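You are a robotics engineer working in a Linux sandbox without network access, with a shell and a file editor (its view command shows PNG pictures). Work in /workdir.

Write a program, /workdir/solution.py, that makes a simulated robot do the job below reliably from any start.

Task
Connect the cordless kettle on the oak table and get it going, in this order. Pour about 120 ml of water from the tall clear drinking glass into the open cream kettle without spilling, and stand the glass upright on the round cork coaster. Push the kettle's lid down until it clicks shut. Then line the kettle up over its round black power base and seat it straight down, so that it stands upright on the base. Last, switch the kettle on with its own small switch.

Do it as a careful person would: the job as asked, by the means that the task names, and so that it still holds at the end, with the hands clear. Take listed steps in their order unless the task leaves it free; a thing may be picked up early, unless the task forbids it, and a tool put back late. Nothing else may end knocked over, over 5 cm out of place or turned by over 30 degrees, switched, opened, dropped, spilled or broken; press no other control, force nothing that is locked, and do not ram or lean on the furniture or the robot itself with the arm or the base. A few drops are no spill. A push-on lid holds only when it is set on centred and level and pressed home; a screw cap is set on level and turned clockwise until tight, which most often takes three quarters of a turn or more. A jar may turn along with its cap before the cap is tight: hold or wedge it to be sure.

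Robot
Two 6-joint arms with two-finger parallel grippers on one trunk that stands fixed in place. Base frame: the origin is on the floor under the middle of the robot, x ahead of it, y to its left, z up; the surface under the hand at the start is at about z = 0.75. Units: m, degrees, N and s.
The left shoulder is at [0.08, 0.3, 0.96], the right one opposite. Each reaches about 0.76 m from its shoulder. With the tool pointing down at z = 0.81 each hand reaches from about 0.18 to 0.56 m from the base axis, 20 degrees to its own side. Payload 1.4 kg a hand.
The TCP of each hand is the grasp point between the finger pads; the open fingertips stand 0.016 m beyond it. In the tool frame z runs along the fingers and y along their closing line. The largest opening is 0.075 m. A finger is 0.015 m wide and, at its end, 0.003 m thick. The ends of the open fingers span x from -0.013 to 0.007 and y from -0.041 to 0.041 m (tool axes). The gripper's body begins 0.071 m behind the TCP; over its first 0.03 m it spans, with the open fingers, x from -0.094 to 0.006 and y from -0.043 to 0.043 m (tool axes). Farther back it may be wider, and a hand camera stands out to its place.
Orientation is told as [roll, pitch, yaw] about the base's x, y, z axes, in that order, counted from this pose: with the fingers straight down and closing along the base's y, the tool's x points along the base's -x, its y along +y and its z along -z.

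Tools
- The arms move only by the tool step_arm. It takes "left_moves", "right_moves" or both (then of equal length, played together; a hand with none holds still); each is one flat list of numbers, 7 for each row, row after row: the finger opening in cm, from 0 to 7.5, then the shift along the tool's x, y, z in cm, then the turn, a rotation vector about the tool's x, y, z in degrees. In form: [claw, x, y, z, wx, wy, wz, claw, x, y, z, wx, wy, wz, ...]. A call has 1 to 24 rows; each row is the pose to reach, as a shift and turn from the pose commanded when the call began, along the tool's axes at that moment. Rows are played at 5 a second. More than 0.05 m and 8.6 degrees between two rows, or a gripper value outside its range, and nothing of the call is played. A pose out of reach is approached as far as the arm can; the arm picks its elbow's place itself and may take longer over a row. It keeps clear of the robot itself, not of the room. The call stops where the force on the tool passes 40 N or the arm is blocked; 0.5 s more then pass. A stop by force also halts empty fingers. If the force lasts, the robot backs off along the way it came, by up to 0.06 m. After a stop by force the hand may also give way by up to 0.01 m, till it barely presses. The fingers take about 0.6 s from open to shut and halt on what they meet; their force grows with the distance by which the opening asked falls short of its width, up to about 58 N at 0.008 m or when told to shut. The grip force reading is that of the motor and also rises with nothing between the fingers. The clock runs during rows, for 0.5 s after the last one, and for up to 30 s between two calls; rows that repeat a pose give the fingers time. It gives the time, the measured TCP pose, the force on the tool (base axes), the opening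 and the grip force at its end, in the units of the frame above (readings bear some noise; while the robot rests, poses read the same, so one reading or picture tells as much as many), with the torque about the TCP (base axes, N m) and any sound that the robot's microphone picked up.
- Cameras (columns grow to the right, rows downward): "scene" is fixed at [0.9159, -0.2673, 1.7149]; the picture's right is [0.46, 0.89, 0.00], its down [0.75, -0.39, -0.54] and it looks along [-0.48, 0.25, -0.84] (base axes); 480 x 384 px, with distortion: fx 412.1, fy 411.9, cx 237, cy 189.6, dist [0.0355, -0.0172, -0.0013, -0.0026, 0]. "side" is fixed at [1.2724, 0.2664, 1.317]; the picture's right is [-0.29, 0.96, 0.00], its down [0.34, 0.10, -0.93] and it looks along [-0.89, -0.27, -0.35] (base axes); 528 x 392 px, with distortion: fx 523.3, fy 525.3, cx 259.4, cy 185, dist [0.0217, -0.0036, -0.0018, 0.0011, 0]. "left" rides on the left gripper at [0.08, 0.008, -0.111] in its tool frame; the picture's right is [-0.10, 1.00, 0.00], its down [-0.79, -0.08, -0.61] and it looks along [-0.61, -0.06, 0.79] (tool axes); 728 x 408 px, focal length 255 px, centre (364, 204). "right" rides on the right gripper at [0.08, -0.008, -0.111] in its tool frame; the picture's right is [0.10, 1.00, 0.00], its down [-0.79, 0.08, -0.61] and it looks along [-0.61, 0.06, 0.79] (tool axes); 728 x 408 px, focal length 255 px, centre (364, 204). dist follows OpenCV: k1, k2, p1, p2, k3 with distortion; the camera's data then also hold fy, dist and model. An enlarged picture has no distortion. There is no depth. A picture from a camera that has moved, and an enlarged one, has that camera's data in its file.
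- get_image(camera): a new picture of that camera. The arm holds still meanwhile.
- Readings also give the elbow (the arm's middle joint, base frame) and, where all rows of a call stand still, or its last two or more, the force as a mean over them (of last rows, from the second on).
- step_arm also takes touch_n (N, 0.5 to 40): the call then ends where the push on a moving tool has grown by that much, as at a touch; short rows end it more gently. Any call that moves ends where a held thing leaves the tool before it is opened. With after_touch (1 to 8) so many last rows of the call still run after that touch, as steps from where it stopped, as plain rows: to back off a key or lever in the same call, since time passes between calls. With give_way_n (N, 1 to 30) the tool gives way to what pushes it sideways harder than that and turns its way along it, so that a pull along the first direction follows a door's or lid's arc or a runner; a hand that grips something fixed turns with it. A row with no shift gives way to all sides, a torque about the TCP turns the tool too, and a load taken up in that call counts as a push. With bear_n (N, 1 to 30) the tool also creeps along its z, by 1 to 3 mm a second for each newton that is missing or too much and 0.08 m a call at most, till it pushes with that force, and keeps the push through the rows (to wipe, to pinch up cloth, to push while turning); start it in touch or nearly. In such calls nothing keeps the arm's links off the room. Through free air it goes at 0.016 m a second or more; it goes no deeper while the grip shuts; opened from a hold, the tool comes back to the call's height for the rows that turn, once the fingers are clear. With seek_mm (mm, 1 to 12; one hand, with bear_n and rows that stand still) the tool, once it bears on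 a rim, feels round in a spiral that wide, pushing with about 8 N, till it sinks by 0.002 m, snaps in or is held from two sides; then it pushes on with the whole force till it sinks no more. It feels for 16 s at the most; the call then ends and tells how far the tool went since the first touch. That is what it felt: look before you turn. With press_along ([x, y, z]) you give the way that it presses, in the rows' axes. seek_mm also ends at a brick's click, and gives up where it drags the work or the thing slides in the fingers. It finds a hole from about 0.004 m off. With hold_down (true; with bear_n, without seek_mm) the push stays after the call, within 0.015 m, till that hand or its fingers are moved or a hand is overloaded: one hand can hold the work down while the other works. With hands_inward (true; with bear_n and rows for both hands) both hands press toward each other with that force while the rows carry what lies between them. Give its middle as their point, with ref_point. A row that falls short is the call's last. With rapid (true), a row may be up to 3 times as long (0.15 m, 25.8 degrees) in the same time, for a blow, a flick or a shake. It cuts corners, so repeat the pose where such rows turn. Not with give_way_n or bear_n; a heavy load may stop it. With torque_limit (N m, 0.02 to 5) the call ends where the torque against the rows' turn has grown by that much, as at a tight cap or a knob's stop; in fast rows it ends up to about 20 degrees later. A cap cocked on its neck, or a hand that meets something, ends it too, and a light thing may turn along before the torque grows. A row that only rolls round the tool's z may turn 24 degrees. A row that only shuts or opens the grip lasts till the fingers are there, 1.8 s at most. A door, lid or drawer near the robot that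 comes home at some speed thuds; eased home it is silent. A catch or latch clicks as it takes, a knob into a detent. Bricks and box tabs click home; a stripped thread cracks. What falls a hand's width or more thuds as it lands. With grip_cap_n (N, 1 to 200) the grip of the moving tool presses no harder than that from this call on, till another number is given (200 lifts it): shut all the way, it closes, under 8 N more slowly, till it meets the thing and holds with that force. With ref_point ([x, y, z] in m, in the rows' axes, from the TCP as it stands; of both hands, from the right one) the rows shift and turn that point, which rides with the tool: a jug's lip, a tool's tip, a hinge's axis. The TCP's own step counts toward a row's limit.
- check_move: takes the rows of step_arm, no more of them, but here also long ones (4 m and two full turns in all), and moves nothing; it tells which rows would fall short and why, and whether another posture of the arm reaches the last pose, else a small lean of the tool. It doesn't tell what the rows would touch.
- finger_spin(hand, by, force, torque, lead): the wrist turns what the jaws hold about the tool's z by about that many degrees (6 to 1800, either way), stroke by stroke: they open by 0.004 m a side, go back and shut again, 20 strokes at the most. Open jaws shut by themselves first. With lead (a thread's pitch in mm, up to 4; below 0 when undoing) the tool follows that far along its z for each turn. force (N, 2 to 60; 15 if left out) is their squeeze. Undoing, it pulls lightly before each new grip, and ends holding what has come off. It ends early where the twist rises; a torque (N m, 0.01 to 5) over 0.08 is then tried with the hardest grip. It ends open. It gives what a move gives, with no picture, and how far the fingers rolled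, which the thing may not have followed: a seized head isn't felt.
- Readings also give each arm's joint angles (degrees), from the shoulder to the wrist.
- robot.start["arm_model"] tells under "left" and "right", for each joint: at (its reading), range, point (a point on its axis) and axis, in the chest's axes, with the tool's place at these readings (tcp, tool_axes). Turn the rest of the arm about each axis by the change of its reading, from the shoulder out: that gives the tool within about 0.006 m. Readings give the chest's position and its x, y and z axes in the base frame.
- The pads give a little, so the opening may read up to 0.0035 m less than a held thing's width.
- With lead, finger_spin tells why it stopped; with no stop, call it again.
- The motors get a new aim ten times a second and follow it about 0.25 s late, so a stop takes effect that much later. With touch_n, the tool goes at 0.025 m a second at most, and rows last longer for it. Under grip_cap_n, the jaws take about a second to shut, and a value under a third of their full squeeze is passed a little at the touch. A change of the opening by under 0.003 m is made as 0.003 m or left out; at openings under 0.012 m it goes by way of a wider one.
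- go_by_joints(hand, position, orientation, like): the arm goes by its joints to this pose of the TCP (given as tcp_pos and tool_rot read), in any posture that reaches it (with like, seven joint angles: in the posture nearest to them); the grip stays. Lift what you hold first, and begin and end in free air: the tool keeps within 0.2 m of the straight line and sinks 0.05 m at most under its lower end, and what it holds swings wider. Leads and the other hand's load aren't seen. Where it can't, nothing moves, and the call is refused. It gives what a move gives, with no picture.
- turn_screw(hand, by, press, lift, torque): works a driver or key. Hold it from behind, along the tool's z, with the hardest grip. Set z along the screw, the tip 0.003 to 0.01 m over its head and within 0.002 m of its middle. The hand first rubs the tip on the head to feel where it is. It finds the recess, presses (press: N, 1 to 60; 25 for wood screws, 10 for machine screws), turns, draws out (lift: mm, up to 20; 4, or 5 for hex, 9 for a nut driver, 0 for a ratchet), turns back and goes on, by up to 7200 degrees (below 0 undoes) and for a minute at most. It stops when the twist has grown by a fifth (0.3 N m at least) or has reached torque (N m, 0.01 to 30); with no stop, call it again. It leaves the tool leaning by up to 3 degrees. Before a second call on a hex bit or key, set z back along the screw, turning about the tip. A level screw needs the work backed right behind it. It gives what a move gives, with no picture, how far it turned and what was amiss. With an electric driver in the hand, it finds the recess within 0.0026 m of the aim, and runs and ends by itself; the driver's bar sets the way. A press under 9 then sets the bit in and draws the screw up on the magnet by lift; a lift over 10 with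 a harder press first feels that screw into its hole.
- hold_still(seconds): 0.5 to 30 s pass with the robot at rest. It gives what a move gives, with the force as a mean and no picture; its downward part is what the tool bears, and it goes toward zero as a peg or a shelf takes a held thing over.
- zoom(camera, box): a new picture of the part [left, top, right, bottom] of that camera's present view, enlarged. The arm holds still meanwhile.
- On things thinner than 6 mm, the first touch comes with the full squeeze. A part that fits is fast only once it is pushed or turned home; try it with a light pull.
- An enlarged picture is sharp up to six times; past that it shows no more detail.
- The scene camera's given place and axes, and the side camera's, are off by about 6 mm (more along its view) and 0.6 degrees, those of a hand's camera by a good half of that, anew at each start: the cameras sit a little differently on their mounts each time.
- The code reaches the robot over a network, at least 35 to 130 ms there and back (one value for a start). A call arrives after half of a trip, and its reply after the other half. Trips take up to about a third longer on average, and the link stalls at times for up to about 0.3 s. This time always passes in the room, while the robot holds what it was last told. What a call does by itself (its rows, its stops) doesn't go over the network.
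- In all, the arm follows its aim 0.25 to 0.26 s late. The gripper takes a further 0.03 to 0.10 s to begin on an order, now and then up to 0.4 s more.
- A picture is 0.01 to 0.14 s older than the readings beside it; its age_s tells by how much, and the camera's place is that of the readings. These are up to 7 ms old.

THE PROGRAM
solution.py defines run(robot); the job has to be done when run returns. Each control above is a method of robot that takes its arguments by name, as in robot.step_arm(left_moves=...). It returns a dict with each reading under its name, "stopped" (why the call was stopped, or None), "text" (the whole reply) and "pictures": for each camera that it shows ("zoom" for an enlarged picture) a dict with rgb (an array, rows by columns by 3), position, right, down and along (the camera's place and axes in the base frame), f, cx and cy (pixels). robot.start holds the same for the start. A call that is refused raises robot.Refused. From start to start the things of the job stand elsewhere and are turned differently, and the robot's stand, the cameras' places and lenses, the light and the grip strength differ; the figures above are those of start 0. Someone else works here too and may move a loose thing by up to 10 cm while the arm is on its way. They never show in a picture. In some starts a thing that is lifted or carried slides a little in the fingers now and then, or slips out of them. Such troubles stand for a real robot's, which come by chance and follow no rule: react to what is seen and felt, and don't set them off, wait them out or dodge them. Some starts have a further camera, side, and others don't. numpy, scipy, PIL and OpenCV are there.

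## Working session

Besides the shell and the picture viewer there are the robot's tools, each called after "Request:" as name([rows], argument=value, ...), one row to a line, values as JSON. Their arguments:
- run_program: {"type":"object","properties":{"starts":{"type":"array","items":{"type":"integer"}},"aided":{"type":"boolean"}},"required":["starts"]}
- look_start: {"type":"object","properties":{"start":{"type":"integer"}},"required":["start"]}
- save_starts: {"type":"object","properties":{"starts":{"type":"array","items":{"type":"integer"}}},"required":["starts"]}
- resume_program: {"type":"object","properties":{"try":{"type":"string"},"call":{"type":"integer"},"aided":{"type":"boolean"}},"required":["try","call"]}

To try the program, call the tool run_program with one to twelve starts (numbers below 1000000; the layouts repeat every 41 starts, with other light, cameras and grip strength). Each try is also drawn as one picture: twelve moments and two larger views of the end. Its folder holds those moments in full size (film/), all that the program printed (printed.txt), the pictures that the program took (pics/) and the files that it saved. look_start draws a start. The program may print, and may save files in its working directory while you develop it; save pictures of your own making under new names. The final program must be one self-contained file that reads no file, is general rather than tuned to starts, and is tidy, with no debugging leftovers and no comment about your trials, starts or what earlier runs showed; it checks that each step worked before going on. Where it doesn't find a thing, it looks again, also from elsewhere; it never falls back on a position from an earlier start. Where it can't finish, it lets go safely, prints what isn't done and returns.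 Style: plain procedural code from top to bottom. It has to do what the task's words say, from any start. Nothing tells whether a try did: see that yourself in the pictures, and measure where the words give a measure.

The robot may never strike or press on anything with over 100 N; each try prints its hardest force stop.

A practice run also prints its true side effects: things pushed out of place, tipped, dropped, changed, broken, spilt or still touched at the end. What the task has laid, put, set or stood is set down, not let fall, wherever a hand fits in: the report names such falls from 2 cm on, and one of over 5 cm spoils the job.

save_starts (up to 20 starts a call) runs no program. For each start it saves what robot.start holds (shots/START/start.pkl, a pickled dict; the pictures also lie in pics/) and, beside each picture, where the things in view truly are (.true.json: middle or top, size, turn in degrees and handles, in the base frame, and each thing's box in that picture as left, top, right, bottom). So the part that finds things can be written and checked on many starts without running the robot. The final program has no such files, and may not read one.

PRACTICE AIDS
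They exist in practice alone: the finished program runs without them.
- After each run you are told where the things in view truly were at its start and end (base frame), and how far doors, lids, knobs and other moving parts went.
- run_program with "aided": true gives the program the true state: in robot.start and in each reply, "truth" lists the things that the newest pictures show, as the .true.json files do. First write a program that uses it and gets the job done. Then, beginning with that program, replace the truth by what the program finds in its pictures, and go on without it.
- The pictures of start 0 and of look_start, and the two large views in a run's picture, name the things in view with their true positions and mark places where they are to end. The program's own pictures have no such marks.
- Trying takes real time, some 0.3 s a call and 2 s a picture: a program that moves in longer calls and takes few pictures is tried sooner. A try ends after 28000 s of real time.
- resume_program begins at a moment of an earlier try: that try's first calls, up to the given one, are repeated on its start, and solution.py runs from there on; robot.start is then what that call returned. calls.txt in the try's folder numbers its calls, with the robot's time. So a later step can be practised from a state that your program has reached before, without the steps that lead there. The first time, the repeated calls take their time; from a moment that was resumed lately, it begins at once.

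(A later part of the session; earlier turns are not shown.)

Request:
run_program(starts=[287419,531370,235249,851647,241713,829065,212300,923266,851337,786404,526803,53081], aided=false)

```text
start 287419: the program ran to its end; ended at 276 s after 229 calls; force stops 0; side effects: none; picture: runs/055_start287419/film.png
truly, at the start (base frame, m): tall glass middle [0.392, -0.2, 0.838], turned -8.0 degrees; kettle middle [0.515, -0.046, 0.848], turned -3.0 degrees; coaster middle [0.59, -0.291, 0.753], turned -134.0 degrees; kettle lid middle [0.537, -0.047, 1.006], turned to 81.8 degrees (shut 0.0, open 82.0); kettle base top [0.512, 0.257, 0.767], turned 33.0 degrees; kettle switch middle [0.535, -0.144, 0.772], turned to 0.0 degrees (shut 0.0, open 14.0); sugar bowl lid middle [0.43, -0.41, 0.826], turned 90.0 degrees; kettle plug middle [0.42, 0.458, 0.89], turned 0.0 degrees; sugar bowl middle [0.43, -0.41, 0.782], turned 90.0 degrees; kettle base middle [0.512, 0.257, 0.761], turned 33.0 degrees; kettle base cord middle [0.486, 0.418, 0.774]; iron plug middle [0.67, 0.458, 0.89], turned 0.0 degrees; upholstery button middle [0.675, -0.44, 0.758], turned 90.0 degrees; water jug middle [0.45, -0.65, 0.855], turned 120.0 degrees; upholstery button middle [0.67, -0.55, 0.758], turned 90.0 degrees; upholstery button middle [0.72, -0.5, 0.758], turned 90.0 degrees
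truly, at the end (base frame, m): tall glass middle [0.588, -0.288, 0.844], turned -78.0 degrees; kettle middle [0.491, 0.228, 0.864], turned -131.0 degrees; coaster middle [0.59, -0.291, 0.753], turned -134.0 degrees; kettle lid middle [0.51, 0.249, 0.965], turned to -0.0 degrees (shut 0.0, open 82.0); kettle base top [0.512, 0.257, 0.767], turned 33.0 degrees; kettle switch middle [0.403, 0.272, 0.779], turned to 14.0 degrees (shut 0.0, open 14.0); kettle plug middle [0.42, 0.458, 0.89], turned 0.0 degrees; sugar bowl lid middle [0.43, -0.41, 0.826], turned 90.0 degrees; sugar bowl middle [0.43, -0.41, 0.782], turned 90.0 degrees; kettle base cord middle [0.486, 0.418, 0.774]; kettle base middle [0.512, 0.257, 0.761], turned 33.0 degrees
truly, parts that move: kettle lid turns from 0 (shut) to 82 (open) degrees: 81.8 at the start, -0 to 82 on the way, -0 at the end; kettle switch turns from 0 (shut) to 14 (open) degrees: 0 at the start, 0 to 14 on the way, 14 at the end; iron heat dial turns from 0 (shut) to 270 (open) degrees: 0 at the start, 0 to 0 on the way, 0 at the end
Poured about 118 ml.
All steps are done.

start 531370: the program ran to its end; ended at 236 s after 198 calls; force stops 0; side effects: none; picture: runs/055_start531370/film.png
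truly, at the start (base frame, m): tall glass middle [0.473, -0.222, 0.838], turned -160.0 degrees; kettle middle [0.555, -0.06, 0.848], turned 175.0 degrees; coaster middle [0.62, -0.245, 0.753], turned 95.0 degrees; kettle lid middle [0.533, -0.059, 1.006], turned to 81.8 degrees (shut 0.0, open 82.0); kettle base top [0.535, 0.26, 0.767], turned 11.0 degrees; kettle switch middle [0.54, 0.038, 0.772], turned to 0.0 degrees (shut 0.0, open 14.0); kettle base middle [0.535, 0.26, 0.761], turned 11.0 degrees; sugar bowl lid middle [0.48, -0.36, 0.826], turned 90.0 degrees; sugar bowl middle [0.48, -0.36, 0.782], turned 90.0 degrees; kettle plug middle [0.47, 0.508, 0.89], turned 0.0 degrees; kettle base cord middle [0.546, 0.421, 0.783]; water jug middle [0.5, -0.6, 0.855], turned 120.0 degrees; iron plug middle [0.72, 0.508, 0.89], turned 0.0 degrees; upholstery button middle [0.725, -0.39, 0.758], turned 90.0 degrees
truly, at the end (base frame, m): tall glass middle [0.618, -0.247, 0.844], turned -169.0 degrees; kettle middle [0.515, 0.237, 0.864], turned -129.0 degrees; coaster middle [0.62, -0.245, 0.753], turned 95.0 degrees; kettle lid middle [0.533, 0.258, 0.965], turned to -0.0 degrees (shut 0.0, open 82.0); kettle base top [0.535, 0.26, 0.767], turned 11.0 degrees; kettle switch middle [0.426, 0.279, 0.779], turned to 14.0 degrees (shut 0.0, open 14.0); kettle plug middle [0.47, 0.508, 0.89], turned 0.0 degrees; sugar bowl lid middle [0.48, -0.36, 0.826], turned 90.0 degrees; sugar bowl middle [0.48, -0.36, 0.782], turned 90.0 degrees; kettle base middle [0.535, 0.26, 0.761], turned 11.0 degrees; kettle base cord middle [0.546, 0.421, 0.783]
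truly, parts that move: kettle lid turns from 0 (shut) to 82 (open) degrees: 81.8 at the start, -0 to 81.8 on the way, -0 at the end; kettle switch turns from 0 (shut) to 14 (open) degrees: 0 at the start, 0 to 14 on the way, 14 at the end; iron heat dial turns from 0 (shut) to 270 (open) degrees: 0 at the start, 0 to 0 on the way, 0 at the end
Poured about 126 ml.
All steps are done.

start 235249: the program ran to its end; ended at 277 s after 221 calls; force stops 0; side effects: none; picture: runs/055_start235249/film.png
truly, at the start (base frame, m): tall glass middle [0.464, -0.302, 0.838], turned 75.0 degrees; kettle middle [0.433, -0.109, 0.848], turned 5.0 degrees; coaster middle [0.598, -0.345, 0.753], turned 21.0 degrees; kettle lid middle [0.455, -0.107, 1.006], turned to 81.8 degrees (shut 0.0, open 82.0); kettle base top [0.516, 0.254, 0.767], turned 162.0 degrees; kettle switch middle [0.466, -0.203, 0.772], turned to 0.0 degrees (shut 0.0, open 14.0); kettle base cord middle [0.403, 0.354, 0.779]; kettle plug middle [0.42, 0.458, 0.89], turned 0.0 degrees; kettle base middle [0.516, 0.254, 0.761], turned 162.0 degrees; water jug middle [0.45, -0.65, 0.855], turned 120.0 degrees; sugar bowl lid middle [0.43, -0.41, 0.826], turned 90.0 degrees; sugar bowl middle [0.43, -0.41, 0.782], turned 90.0 degrees; iron plug middle [0.67, 0.458, 0.89], turned 0.0 degrees; spray bottle middle [0.42, -0.86, 0.885], turned 70.0 degrees; spray bottle trigger middle [0.407, -0.894, 0.975], turned to -0.0 degrees (shut 0.0, open 20.0); dial middle [0.6, -0.73, 0.798], turned to 0.0 degrees (shut 0.0, open 355.0)
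truly, at the end (base frame, m): tall glass middle [0.594, -0.345, 0.844], turned 73.0 degrees; kettle middle [0.497, 0.229, 0.864], turned -129.0 degrees; coaster middle [0.598, -0.345, 0.753], turned 21.0 degrees; kettle lid middle [0.515, 0.251, 0.965], turned to -0.0 degrees (shut 0.0, open 82.0); kettle base top [0.516, 0.254, 0.767], turned 162.0 degrees; kettle switch middle [0.408, 0.272, 0.779], turned to 14.0 degrees (shut 0.0, open 14.0); kettle plug middle [0.42, 0.458, 0.89], turned 0.0 degrees; kettle base cord middle [0.403, 0.354, 0.779]; sugar bowl lid middle [0.43, -0.41, 0.826], turned 90.0 degrees; sugar bowl middle [0.43, -0.41, 0.782], turned 90.0 degrees; kettle base middle [0.516, 0.254, 0.761], turned 162.0 degrees
truly, parts that move: kettle lid turns from 0 (shut) to 82 (open) degrees: 81.8 at the start, -0 to 82 on the way, -0 at the end; kettle switch turns from 0 (shut) to 14 (open) degrees: 0 at the start, 0 to 14 on the way, 14 at the end; spray bottle trigger turns from 0 (shut) to 20 (open) degrees: -0 at the start, -0 to -0 on the way, -0 at the end; dial turns from 0 (shut) to 355 (open) degrees: 0 at the start, 0 to 0 on the way, 0 at the end; iron heat dial turns from 0 (shut) to 270 (open) degrees: 0 at the start, 0 to 0 on the way, 0 at the end
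Poured about 125 ml.
All steps are done.

start 851647: the program ran to its end; ended at 276 s after 219 calls; force stops 0; side effects: none; picture: runs/055_start851647/film.png
truly, at the start (base frame, m): tall glass middle [0.409, -0.183, 0.838], turned 108.0 degrees; kettle middle [0.523, 0.02, 0.848], turned -8.0 degrees; coaster middle [0.617, -0.213, 0.753], turned 144.0 degrees; kettle lid middle [0.545, 0.017, 1.006], turned to 81.8 degrees (shut 0.0, open 82.0); kettle base top [0.519, 0.401, 0.767], turned -174.0 degrees; kettle switch middle [0.533, -0.079, 0.772], turned to 0.0 degrees (shut 0.0, open 14.0); sugar bowl lid middle [0.43, -0.31, 0.826], turned 90.0 degrees; sugar bowl middle [0.43, -0.31, 0.782], turned 90.0 degrees; kettle base cord middle [0.408, 0.453, 0.78]; kettle base middle [0.519, 0.401, 0.761], turned -174.0 degrees; kettle plug middle [0.42, 0.558, 0.89], turned 0.0 degrees; water jug middle [0.45, -0.55, 0.855], turned 120.0 degrees; upholstery button middle [0.675, -0.34, 0.758], turned 90.0 degrees; upholstery button middle [0.67, -0.45, 0.758], turned 90.0 degrees; upholstery button middle [0.72, -0.4, 0.758], turned 90.0 degrees; iron plug middle [0.67, 0.558, 0.89], turned 0.0 degrees
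truly, at the end (base frame, m): tall glass middle [0.614, -0.215, 0.844], turned -139.0 degrees; kettle middle [0.509, 0.372, 0.864], turned -109.0 degrees; coaster middle [0.617, -0.213, 0.753], turned 144.0 degrees; kettle lid middle [0.518, 0.398, 0.965], turned to -0.0 degrees (shut 0.0, open 82.0); kettle base top [0.519, 0.401, 0.767], turned -174.0 degrees; kettle switch middle [0.411, 0.381, 0.779], turned to 14.0 degrees (shut 0.0, open 14.0); sugar bowl lid middle [0.43, -0.31, 0.826], turned 90.0 degrees; sugar bowl middle [0.43, -0.31, 0.782], turned 90.0 degrees; kettle plug middle [0.42, 0.558, 0.89], turned 0.0 degrees; kettle base cord middle [0.408, 0.453, 0.78]; water jug middle [0.45, -0.55, 0.855], turned 120.0 degrees; kettle base middle [0.519, 0.401, 0.761], turned -174.0 degrees
truly, parts that move: kettle lid turns from 0 (shut) to 82 (open) degrees: 81.8 at the start, -0 to 81.9 on the way, -0 at the end; kettle switch turns from 0 (shut) to 14 (open) degrees: 0 at the start, 0 to 14 on the way, 14 at the end; dial turns from 0 (shut) to 355 (open) degrees: 0 at the start, 0 to 0 on the way, 0 at the end; iron heat dial turns from 0 (shut) to 270 (open) degrees: 0 at the start, 0 to 0 on the way, 0 at the end
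Poured about 119 ml.
All steps are done.

start 241713: the program ran to its end; ended at 258 s after 218 calls; force stops 0; side effects: none; picture: runs/055_start241713/film.png
truly, at the start (base frame, m): tall glass middle [0.484, -0.204, 0.838], turned -64.0 degrees; kettle middle [0.598, -0.005, 0.848], turned -125.0 degrees; coaster middle [0.671, -0.246, 0.753], turned 16.0 degrees; kettle lid middle [0.586, -0.023, 1.006], turned to 81.8 degrees (shut 0.0, open 82.0); kettle base top [0.544, 0.295, 0.767], turned 96.0 degrees; kettle switch middle [0.505, 0.032, 0.772], turned to 0.0 degrees (shut 0.0, open 14.0); sugar bowl lid middle [0.53, -0.41, 0.826], turned 90.0 degrees; kettle plug middle [0.52, 0.458, 0.89], turned 0.0 degrees; kettle base middle [0.544, 0.295, 0.761], turned 96.0 degrees; kettle base cord middle [0.483, 0.436, 0.773]; sugar bowl middle [0.53, -0.41, 0.782], turned 90.0 degrees; water jug middle [0.55, -0.65, 0.855], turned 120.0 degrees; iron plug middle [0.77, 0.458, 0.89], turned 0.0 degrees; upholstery button middle [0.775, -0.44, 0.758], turned 90.0 degrees
truly, at the end (base frame, m): tall glass middle [0.665, -0.239, 0.844], turned -113.0 degrees; kettle middle [0.523, 0.268, 0.864], turned -124.0 degrees; coaster middle [0.671, -0.246, 0.753], turned 16.0 degrees; kettle lid middle [0.54, 0.291, 0.965], turned to -0.0 degrees (shut 0.0, open 82.0); kettle base top [0.544, 0.295, 0.767], turned 96.0 degrees; kettle switch middle [0.431, 0.303, 0.779], turned to 14.0 degrees (shut 0.0, open 14.0); kettle plug middle [0.52, 0.458, 0.89], turned 0.0 degrees; sugar bowl lid middle [0.53, -0.41, 0.826], turned 90.0 degrees; kettle base cord middle [0.483, 0.436, 0.773]; sugar bowl middle [0.53, -0.41, 0.782], turned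 90.0 degrees; kettle base middle [0.544, 0.295, 0.761], turned 96.0 degrees
truly, parts that move: kettle lid turns from 0 (shut) to 82 (open) degrees: 81.8 at the start, -0 to 82 on the way, -0 at the end; kettle switch turns from 0 (shut) to 14 (open) degrees: 0 at the start, 0 to 14 on the way, 14 at the end; iron heat dial turns from 0 (shut) to 270 (open) degrees: 0 at the start, 0 to 0 on the way, 0 at the end
Poured about 119 ml.
All steps are done.

start 829065: the program ran to its end; ended at 373 s after 278 calls; force stops 0; side effects: none; picture: runs/055_start829065/film.png
truly, at the start (base frame, m): tall glass middle [0.568, -0.156, 0.838], turned 10.0 degrees; kettle middle [0.526, -0.002, 0.848], turned 10.0 degrees; coaster middle [0.668, -0.271, 0.753], turned 95.0 degrees; kettle lid middle [0.547, 0.003, 1.006], turned to 81.8 degrees (shut 0.0, open 82.0); kettle base top [0.491, 0.348, 0.767], turned 58.0 degrees; kettle switch middle [0.566, -0.093, 0.772], turned to 0.0 degrees (shut 0.0, open 14.0); sugar bowl lid middle [0.48, -0.36, 0.826], turned 90.0 degrees; sugar bowl middle [0.48, -0.36, 0.782], turned 90.0 degrees; kettle base middle [0.491, 0.348, 0.761], turned 58.0 degrees; kettle plug middle [0.47, 0.508, 0.89], turned 0.0 degrees; kettle base cord middle [0.448, 0.48, 0.776]; water jug middle [0.5, -0.6, 0.855], turned 120.0 degrees; upholstery button middle [0.725, -0.39, 0.758], turned 90.0 degrees; iron plug middle [0.72, 0.508, 0.89], turned 0.0 degrees; upholstery button middle [0.72, -0.5, 0.758], turned 90.0 degrees; upholstery button middle [0.77, -0.45, 0.758], turned 90.0 degrees
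truly, at the end (base frame, m): tall glass middle [0.663, -0.268, 0.844], turned -43.0 degrees; kettle middle [0.478, 0.321, 0.864], turned -119.0 degrees; coaster middle [0.668, -0.271, 0.753], turned 95.0 degrees; kettle lid middle [0.492, 0.346, 0.965], turned to -0.0 degrees (shut 0.0, open 82.0); kettle base top [0.491, 0.348, 0.767], turned 58.0 degrees; kettle switch middle [0.383, 0.348, 0.779], turned to 14.0 degrees (shut 0.0, open 14.0); kettle plug middle [0.47, 0.508, 0.89], turned 0.0 degrees; sugar bowl lid middle [0.48, -0.36, 0.826], turned 90.0 degrees; sugar bowl middle [0.48, -0.36, 0.782], turned 90.0 degrees; kettle base middle [0.491, 0.348, 0.761], turned 58.0 degrees; kettle base cord middle [0.448, 0.48, 0.776]
truly, parts that move: kettle lid turns from 0 (shut) to 82 (open) degrees: 81.8 at the start, -0 to 82 on the way, -0 at the end; kettle switch turns from 0 (shut) to 14 (open) degrees: 0 at the start, 0 to 14 on the way, 14 at the end; iron heat dial turns from 0 (shut) to 270 (open) degrees: 0 at the start, 0 to 0 on the way, 0 at the end
Trouble with pouring the water into the kettle: the glass has slid down in the fingers.
Poured about 123 ml.
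All steps are done.

start 212300: the program ran to its end; ended at 232 s after 196 calls; force stops 0; side effects: none; picture: runs/055_start212300/film.png
truly, at the start (base frame, m): tall glass middle [0.36, -0.29, 0.838], turned 146.0 degrees; kettle middle [0.509, -0.036, 0.848], turned 174.0 degrees; coaster middle [0.568, -0.219, 0.753], turned -8.0 degrees; kettle lid middle [0.487, -0.034, 1.006], turned to 81.8 degrees (shut 0.0, open 82.0); kettle base top [0.371, 0.207, 0.767], turned -6.0 degrees; kettle switch middle [0.495, 0.063, 0.772], turned to 0.0 degrees (shut 0.0, open 14.0); kettle base cord middle [0.424, 0.355, 0.783]; sugar bowl lid middle [0.38, -0.41, 0.826], turned 90.0 degrees; kettle plug middle [0.37, 0.458, 0.89], turned 0.0 degrees; sugar bowl middle [0.38, -0.41, 0.782], turned 90.0 degrees; kettle base middle [0.371, 0.207, 0.761], turned -6.0 degrees; iron plug middle [0.62, 0.458, 0.89], turned 0.0 degrees; upholstery button middle [0.625, -0.44, 0.758], turned 90.0 degrees; upholstery button middle [0.62, -0.55, 0.758], turned 90.0 degrees; upholstery button middle [0.67, -0.5, 0.758], turned 90.0 degrees; water jug middle [0.4, -0.65, 0.855], turned 120.0 degrees
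truly, at the end (base frame, m): tall glass middle [0.565, -0.219, 0.844], turned -138.0 degrees; kettle middle [0.344, 0.188, 0.864], turned -144.0 degrees; coaster middle [0.568, -0.219, 0.753], turned -8.0 degrees; kettle lid middle [0.367, 0.204, 0.965], turned to -0.0 degrees (shut 0.0, open 82.0); kettle base top [0.371, 0.207, 0.767], turned -6.0 degrees; kettle switch middle [0.269, 0.251, 0.779], turned to 14.0 degrees (shut 0.0, open 14.0); kettle plug middle [0.37, 0.458, 0.89], turned 0.0 degrees; sugar bowl lid middle [0.38, -0.41, 0.826], turned 90.0 degrees; kettle base cord middle [0.424, 0.355, 0.783]; kettle base middle [0.371, 0.207, 0.761], turned -6.0 degrees; sugar bowl middle [0.38, -0.41, 0.782], turned 90.0 degrees; iron plug middle [0.62, 0.458, 0.89], turned 0.0 degrees
truly, parts that move: kettle lid turns from 0 (shut) to 82 (open) degrees: 81.8 at the start, -0 to 81.8 on the way, -0 at the end; kettle switch turns from 0 (shut) to 14 (open) degrees: 0 at the start, 0 to 14 on the way, 14 at the end; iron heat dial turns from 0 (shut) to 270 (open) degrees: 0 at the start, 0 to 0 on the way, 0 at the end
Poured about 120 ml.
All steps are done.

start 923266: the program ran to its end; ended at 279 s after 240 calls; force stops 0; side effects: none; picture: runs/055_start923266/film.png
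truly, at the start (base frame, m): tall glass middle [0.366, -0.236, 0.838], turned -99.0 degrees; kettle middle [0.493, -0.021, 0.848], turned 84.0 degrees; coaster middle [0.515, -0.25, 0.753], turned 179.0 degrees; kettle lid middle [0.495, 0.001, 1.006], turned to 81.8 degrees (shut 0.0, open 82.0); kettle base top [0.503, 0.34, 0.767], turned -170.0 degrees; kettle switch middle [0.592, -0.007, 0.772], turned to 0.0 degrees (shut 0.0, open 14.0); sugar bowl lid middle [0.38, -0.36, 0.826], turned 90.0 degrees; kettle base cord middle [0.381, 0.393, 0.782]; sugar bowl middle [0.38, -0.36, 0.782], turned 90.0 degrees; kettle base middle [0.503, 0.34, 0.761], turned -170.0 degrees; upholstery button middle [0.625, -0.39, 0.758], turned 90.0 degrees; kettle plug middle [0.37, 0.508, 0.89], turned 0.0 degrees; upholstery button middle [0.67, -0.45, 0.758], turned 90.0 degrees; upholstery button middle [0.62, -0.5, 0.758], turned 90.0 degrees; iron plug middle [0.62, 0.508, 0.89], turned 0.0 degrees; water jug middle [0.4, -0.6, 0.855], turned 120.0 degrees
truly, at the end (base frame, m): tall glass middle [0.513, -0.248, 0.844], turned -55.0 degrees; kettle middle [0.488, 0.313, 0.864], turned -120.0 degrees; coaster middle [0.515, -0.25, 0.753], turned 179.0 degrees; kettle lid middle [0.502, 0.337, 0.965], turned to -0.0 degrees (shut 0.0, open 82.0); kettle base top [0.503, 0.34, 0.767], turned -170.0 degrees; kettle switch middle [0.393, 0.34, 0.779], turned to 14.0 degrees (shut 0.0, open 14.0); sugar bowl lid middle [0.38, -0.36, 0.826], turned 90.0 degrees; kettle plug middle [0.37, 0.508, 0.89], turned 0.0 degrees; sugar bowl middle [0.38, -0.36, 0.782], turned 90.0 degrees; kettle base cord middle [0.381, 0.393, 0.782]; kettle base middle [0.503, 0.34, 0.761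], turned -170.0 degrees; water jug middle [0.4, -0.6, 0.855], turned 120.0 degrees
truly, parts that move: kettle lid turns from 0 (shut) to 82 (open) degrees: 81.8 at the start, -0 to 81.9 on the way, -0 at the end; kettle switch turns from 0 (shut) to 14 (open) degrees: 0 at the start, 0 to 14 on the way, 14 at the end; iron heat dial turns from 0 (shut) to 270 (open) degrees: 0 at the start, 0 to 0 on the way, 0 at the end
Poured about 116 ml.
Trouble with seating the kettle on its base: the left arm stopped: stopped in row 5 (left hand): the held thing left the tool; the commanded pose is now the measured one.
All steps are done.

start 851337: the program ran to its end; ended at 260 s after 219 calls; force stops 0; side effects: none; picture: runs/055_start851337/film.png
truly, at the start (base frame, m): tall glass middle [0.574, -0.153, 0.838], turned -133.0 degrees; kettle middle [0.533, -0.003, 0.848], turned -174.0 degrees; coaster middle [0.662, -0.279, 0.753], turned 93.0 degrees; kettle lid middle [0.511, -0.006, 1.006], turned to 81.8 degrees (shut 0.0, open 82.0); kettle base top [0.549, 0.238, 0.767], turned 142.0 degrees; kettle switch middle [0.499, 0.091, 0.772], turned to 0.0 degrees (shut 0.0, open 14.0); kettle base cord middle [0.473, 0.369, 0.778]; sugar bowl lid middle [0.53, -0.41, 0.826], turned 90.0 degrees; kettle plug middle [0.52, 0.458, 0.89], turned 0.0 degrees; sugar bowl middle [0.53, -0.41, 0.782], turned 90.0 degrees; kettle base middle [0.549, 0.238, 0.761], turned 142.0 degrees; water jug middle [0.55, -0.65, 0.855], turned 120.0 degrees; iron plug middle [0.77, 0.458, 0.89], turned 0.0 degrees; upholstery button middle [0.775, -0.44, 0.758], turned 90.0 degrees
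truly, at the end (base frame, m): tall glass middle [0.658, -0.278, 0.844], turned 176.0 degrees; kettle middle [0.53, 0.215, 0.864], turned -129.0 degrees; coaster middle [0.662, -0.279, 0.753], turned 93.0 degrees; kettle lid middle [0.548, 0.237, 0.965], turned to -0.0 degrees (shut 0.0, open 82.0); kettle base top [0.549, 0.238, 0.767], turned 142.0 degrees; kettle switch middle [0.441, 0.257, 0.779], turned to 14.0 degrees (shut 0.0, open 14.0); kettle plug middle [0.52, 0.458, 0.89], turned 0.0 degrees; kettle base cord middle [0.473, 0.369, 0.778]; sugar bowl lid middle [0.53, -0.41, 0.826], turned 90.0 degrees; sugar bowl middle [0.53, -0.41, 0.782], turned 90.0 degrees; kettle base middle [0.549, 0.238, 0.761], turned 142.0 degrees
truly, parts that move: kettle lid turns from 0 (shut) to 82 (open) degrees: 81.8 at the start, -0 to 81.8 on the way, -0 at the end; kettle switch turns from 0 (shut) to 14 (open) degrees: 0 at the start, 0 to 14 on the way, 14 at the end; iron heat dial turns from 0 (shut) to 270 (open) degrees: 0 at the start, 0 to 0 on the way, 0 at the end
Poured about 120 ml.
All steps are done.

start 786404: the program ran to its end; ended at 232 s after 200 calls; force stops 0; side effects: none; picture: runs/055_start786404/film.png
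truly, at the start (base frame, m): tall glass middle [0.326, -0.129, 0.838], turned 83.0 degrees; kettle middle [0.493, -0.027, 0.848], turned 86.0 degrees; coaster middle [0.578, -0.206, 0.753], turned -91.0 degrees; kettle lid middle [0.494, -0.005, 1.006], turned to 81.8 degrees (shut 0.0, open 82.0); kettle base top [0.453, 0.382, 0.767], turned 154.0 degrees; kettle switch middle [0.591, -0.009, 0.772], turned to 0.0 degrees (shut 0.0, open 14.0); sugar bowl lid middle [0.38, -0.31, 0.826], turned 90.0 degrees; sugar bowl middle [0.38, -0.31, 0.782], turned 90.0 degrees; kettle base middle [0.453, 0.382, 0.761], turned 154.0 degrees; kettle base cord middle [0.341, 0.479, 0.774]; kettle plug middle [0.37, 0.558, 0.89], turned 0.0 degrees; upholstery button middle [0.625, -0.34, 0.758], turned 90.0 degrees; water jug middle [0.4, -0.55, 0.855], turned 120.0 degrees; upholstery button middle [0.62, -0.45, 0.758], turned 90.0 degrees; upholstery button middle [0.67, -0.4, 0.758], turned 90.0 degrees; iron plug middle [0.62, 0.558, 0.89], turned 0.0 degrees
truly, at the end (base frame, m): tall glass middle [0.572, -0.207, 0.844], turned 84.0 degrees; kettle middle [0.439, 0.353, 0.864], turned -114.0 degrees; coaster middle [0.578, -0.206, 0.753], turned -91.0 degrees; kettle lid middle [0.451, 0.378, 0.965], turned to -0.0 degrees (shut 0.0, open 82.0); kettle base top [0.453, 0.382, 0.767], turned 154.0 degrees; kettle switch middle [0.342, 0.371, 0.779], turned to 14.0 degrees (shut 0.0, open 14.0); sugar bowl lid middle [0.38, -0.31, 0.826], turned 90.0 degrees; sugar bowl middle [0.38, -0.31, 0.782], turned 90.0 degrees; kettle plug middle [0.37, 0.558, 0.89], turned 0.0 degrees; kettle base cord middle [0.341, 0.479, 0.774]; kettle base middle [0.453, 0.382,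 0.761], turned 154.0 degrees; water jug middle [0.4, -0.55, 0.855], turned 120.0 degrees
truly, parts that move: kettle lid turns from 0 (shut) to 82 (open) degrees: 81.8 at the start, -0 to 82 on the way, -0 at the end; kettle switch turns from 0 (shut) to 14 (open) degrees: 0 at the start, 0 to 14 on the way, 14 at the end; dial turns from 0 (shut) to 355 (open) degrees: 0 at the start, 0 to 0 on the way, 0 at the end; iron heat dial turns from 0 (shut) to 270 (open) degrees: 0 at the start, 0 to 0 on the way, 0 at the end
Poured about 121 ml.
All steps are done.

start 526803: the program ran to its end; ended at 217 s after 181 calls; force stops 0; side effects: none; picture: runs/055_start526803/film.png
truly, at the start (base frame, m): tall glass middle [0.406, -0.14, 0.838], turned -165.0 degrees; kettle middle [0.527, 0.016, 0.848], turned -171.0 degrees; coaster middle [0.585, -0.234, 0.753], turned 73.0 degrees; kettle lid middle [0.506, 0.013, 1.006], turned to 81.8 degrees (shut 0.0, open 82.0); kettle base top [0.44, 0.246, 0.767], turned 99.0 degrees; kettle switch middle [0.489, 0.108, 0.772], turned to 0.0 degrees (shut 0.0, open 14.0); sugar bowl lid middle [0.43, -0.31, 0.826], turned 90.0 degrees; sugar bowl middle [0.43, -0.31, 0.782], turned 90.0 degrees; kettle base middle [0.44, 0.246, 0.761], turned 99.0 degrees; kettle base cord middle [0.395, 0.45, 0.779]; kettle plug middle [0.42, 0.558, 0.89], turned 0.0 degrees; water jug middle [0.45, -0.55, 0.855], turned 120.0 degrees; upholstery button middle [0.675, -0.34, 0.758], turned 90.0 degrees; upholstery button middle [0.67, -0.45, 0.758], turned 90.0 degrees; upholstery button middle [0.72, -0.4, 0.758], turned 90.0 degrees; iron plug middle [0.67, 0.558, 0.89], turned 0.0 degrees
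truly, at the end (base frame, m): tall glass middle [0.581, -0.234, 0.844], turned 125.0 degrees; kettle middle [0.417, 0.223, 0.864], turned -134.0 degrees; coaster middle [0.585, -0.234, 0.753], turned 73.0 degrees; kettle lid middle [0.436, 0.243, 0.965], turned to -0.0 degrees (shut 0.0, open 82.0); kettle base top [0.44, 0.246, 0.767], turned 99.0 degrees; kettle switch middle [0.331, 0.272, 0.779], turned to 14.0 degrees (shut 0.0, open 14.0); sugar bowl lid middle [0.43, -0.31, 0.826], turned 90.0 degrees; sugar bowl middle [0.43, -0.31, 0.782], turned 90.0 degrees; kettle plug middle [0.42, 0.558, 0.89], turned 0.0 degrees; kettle base cord middle [0.395, 0.45, 0.779]; kettle base middle [0.44, 0.246, 0.761], turned 99.0 degrees; water jug middle [0.45, -0.55, 0.855], turned 120.0 degrees
truly, parts that move: kettle lid turns from 0 (shut) to 82 (open) degrees: 81.8 at the start, -0 to 81.9 on the way, -0 at the end; kettle switch turns from 0 (shut) to 14 (open) degrees: 0 at the start, 0 to 14 on the way, 14 at the end; dial turns from 0 (shut) to 355 (open) degrees: 0 at the start, 0 to 0 on the way, 0 at the end; iron heat dial turns from 0 (shut) to 270 (open) degrees: 0 at the start, 0 to 0 on the way, 0 at the end
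Poured about 119 ml.
All steps are done.

start 53081: the program ran to its end; ended at 271 s after 225 calls; force stops 0; side effects: none; picture: runs/055_start53081/film.png
truly, at the start (base frame, m): tall glass middle [0.359, -0.185, 0.838], turned -54.0 degrees; kettle middle [0.52, 0.02, 0.848], turned -108.0 degrees; coaster middle [0.533, -0.275, 0.753], turned -53.0 degrees; kettle lid middle [0.514, -0.001, 1.006], turned to 81.8 degrees (shut 0.0, open 82.0); kettle base top [0.498, 0.28, 0.767], turned 166.0 degrees; kettle switch middle [0.421, 0.028, 0.772], turned to 0.0 degrees (shut 0.0, open 14.0); sugar bowl lid middle [0.38, -0.36, 0.826], turned 90.0 degrees; sugar bowl middle [0.38, -0.36, 0.782], turned 90.0 degrees; kettle base cord middle [0.376, 0.382, 0.785]; kettle base middle [0.498, 0.28, 0.761], turned 166.0 degrees; kettle plug middle [0.37, 0.508, 0.89], turned 0.0 degrees; upholstery button middle [0.625, -0.39, 0.758], turned 90.0 degrees; iron plug middle [0.62, 0.508, 0.89], turned 0.0 degrees; water jug middle [0.4, -0.6, 0.855], turned 120.0 degrees; upholstery button middle [0.62, -0.5, 0.758], turned 90.0 degrees; upholstery button middle [0.67, -0.45, 0.758], turned 90.0 degrees
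truly, at the end (base frame, m): tall glass middle [0.532, -0.275, 0.844], turned -131.0 degrees; kettle middle [0.478, 0.257, 0.864], turned -124.0 degrees; coaster middle [0.533, -0.275, 0.753], turned -53.0 degrees; kettle lid middle [0.494, 0.279, 0.965], turned to -0.0 degrees (shut 0.0, open 82.0); kettle base top [0.498, 0.28, 0.767], turned 166.0 degrees; kettle switch middle [0.386, 0.291, 0.779], turned to 14.0 degrees (shut 0.0, open 14.0); sugar bowl lid middle [0.38, -0.36, 0.826], turned 90.0 degrees; kettle plug middle [0.37, 0.508, 0.89], turned 0.0 degrees; kettle base cord middle [0.376, 0.382, 0.785]; sugar bowl middle [0.38, -0.36, 0.782], turned 90.0 degrees; kettle base middle [0.498, 0.28, 0.761], turned 166.0 degrees; water jug middle [0.4, -0.6, 0.855], turned 120.0 degrees
truly, parts that move: kettle lid turns from 0 (shut) to 82 (open) degrees: 81.8 at the start, -0 to 82 on the way, -0 at the end; kettle switch turns from 0 (shut) to 14 (open) degrees: 0 at the start, 0 to 14 on the way, 14 at the end; iron heat dial turns from 0 (shut) to 270 (open) degrees: 0 at the start, 0 to 0 on the way, 0 at the end
Poured about 119 ml.
All steps are done.
```

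```bash
cd /workdir; export OMP_NUM_THREADS=1 OPENBLAS_NUM_THREADS=1; cat dev/ends.py | head -50; python dev/ends.py 055; ls runs/055_start923266 runs/055_start923266/film
```

```text
import cv2,glob,numpy as np,sys
ims=[]
for d in sorted(glob.glob(f'/workdir/runs/{sys.argv[1]}_start*')):
    f=sorted(glob.glob(d+'/film/*.png'))[-1]
    im=cv2.imread(f); h,w=im.shape[:2]
    im=cv2.resize(im[h//6:,w//6:],(400,320),interpolation=cv2.INTER_AREA)
    z=sorted(glob.glob(d+'/pics/*zoom.png'))[-1]
    im[:90,:120]=cv2.resize(cv2.imread(z),(120,90),interpolation=cv2.INTER_AREA)
    cv2.putText(im,d.split('start')[-1],(125,20),0,0.6,(0,255,255),2); ims.append(im)
while len(ims)%4: ims.append(0*ims[0])
cv2.imwrite('/workdir/v/a.jpg',np.vstack([np.hstack(ims[i:i+4]) for i in range(0,len(ims),4)]))
runs/055_start923266:
calls.txt
film
film.png
pics
printed.txt
solution.py

runs/055_start923266/film:
00_0s.png
01_25s.png
02_45s.png
03_66s.png
04_85s.png
05_107s.png
06_120s.png
07_143s.png
08_172s.png
09_204s.png
10_245s.png
11_279s.png
```

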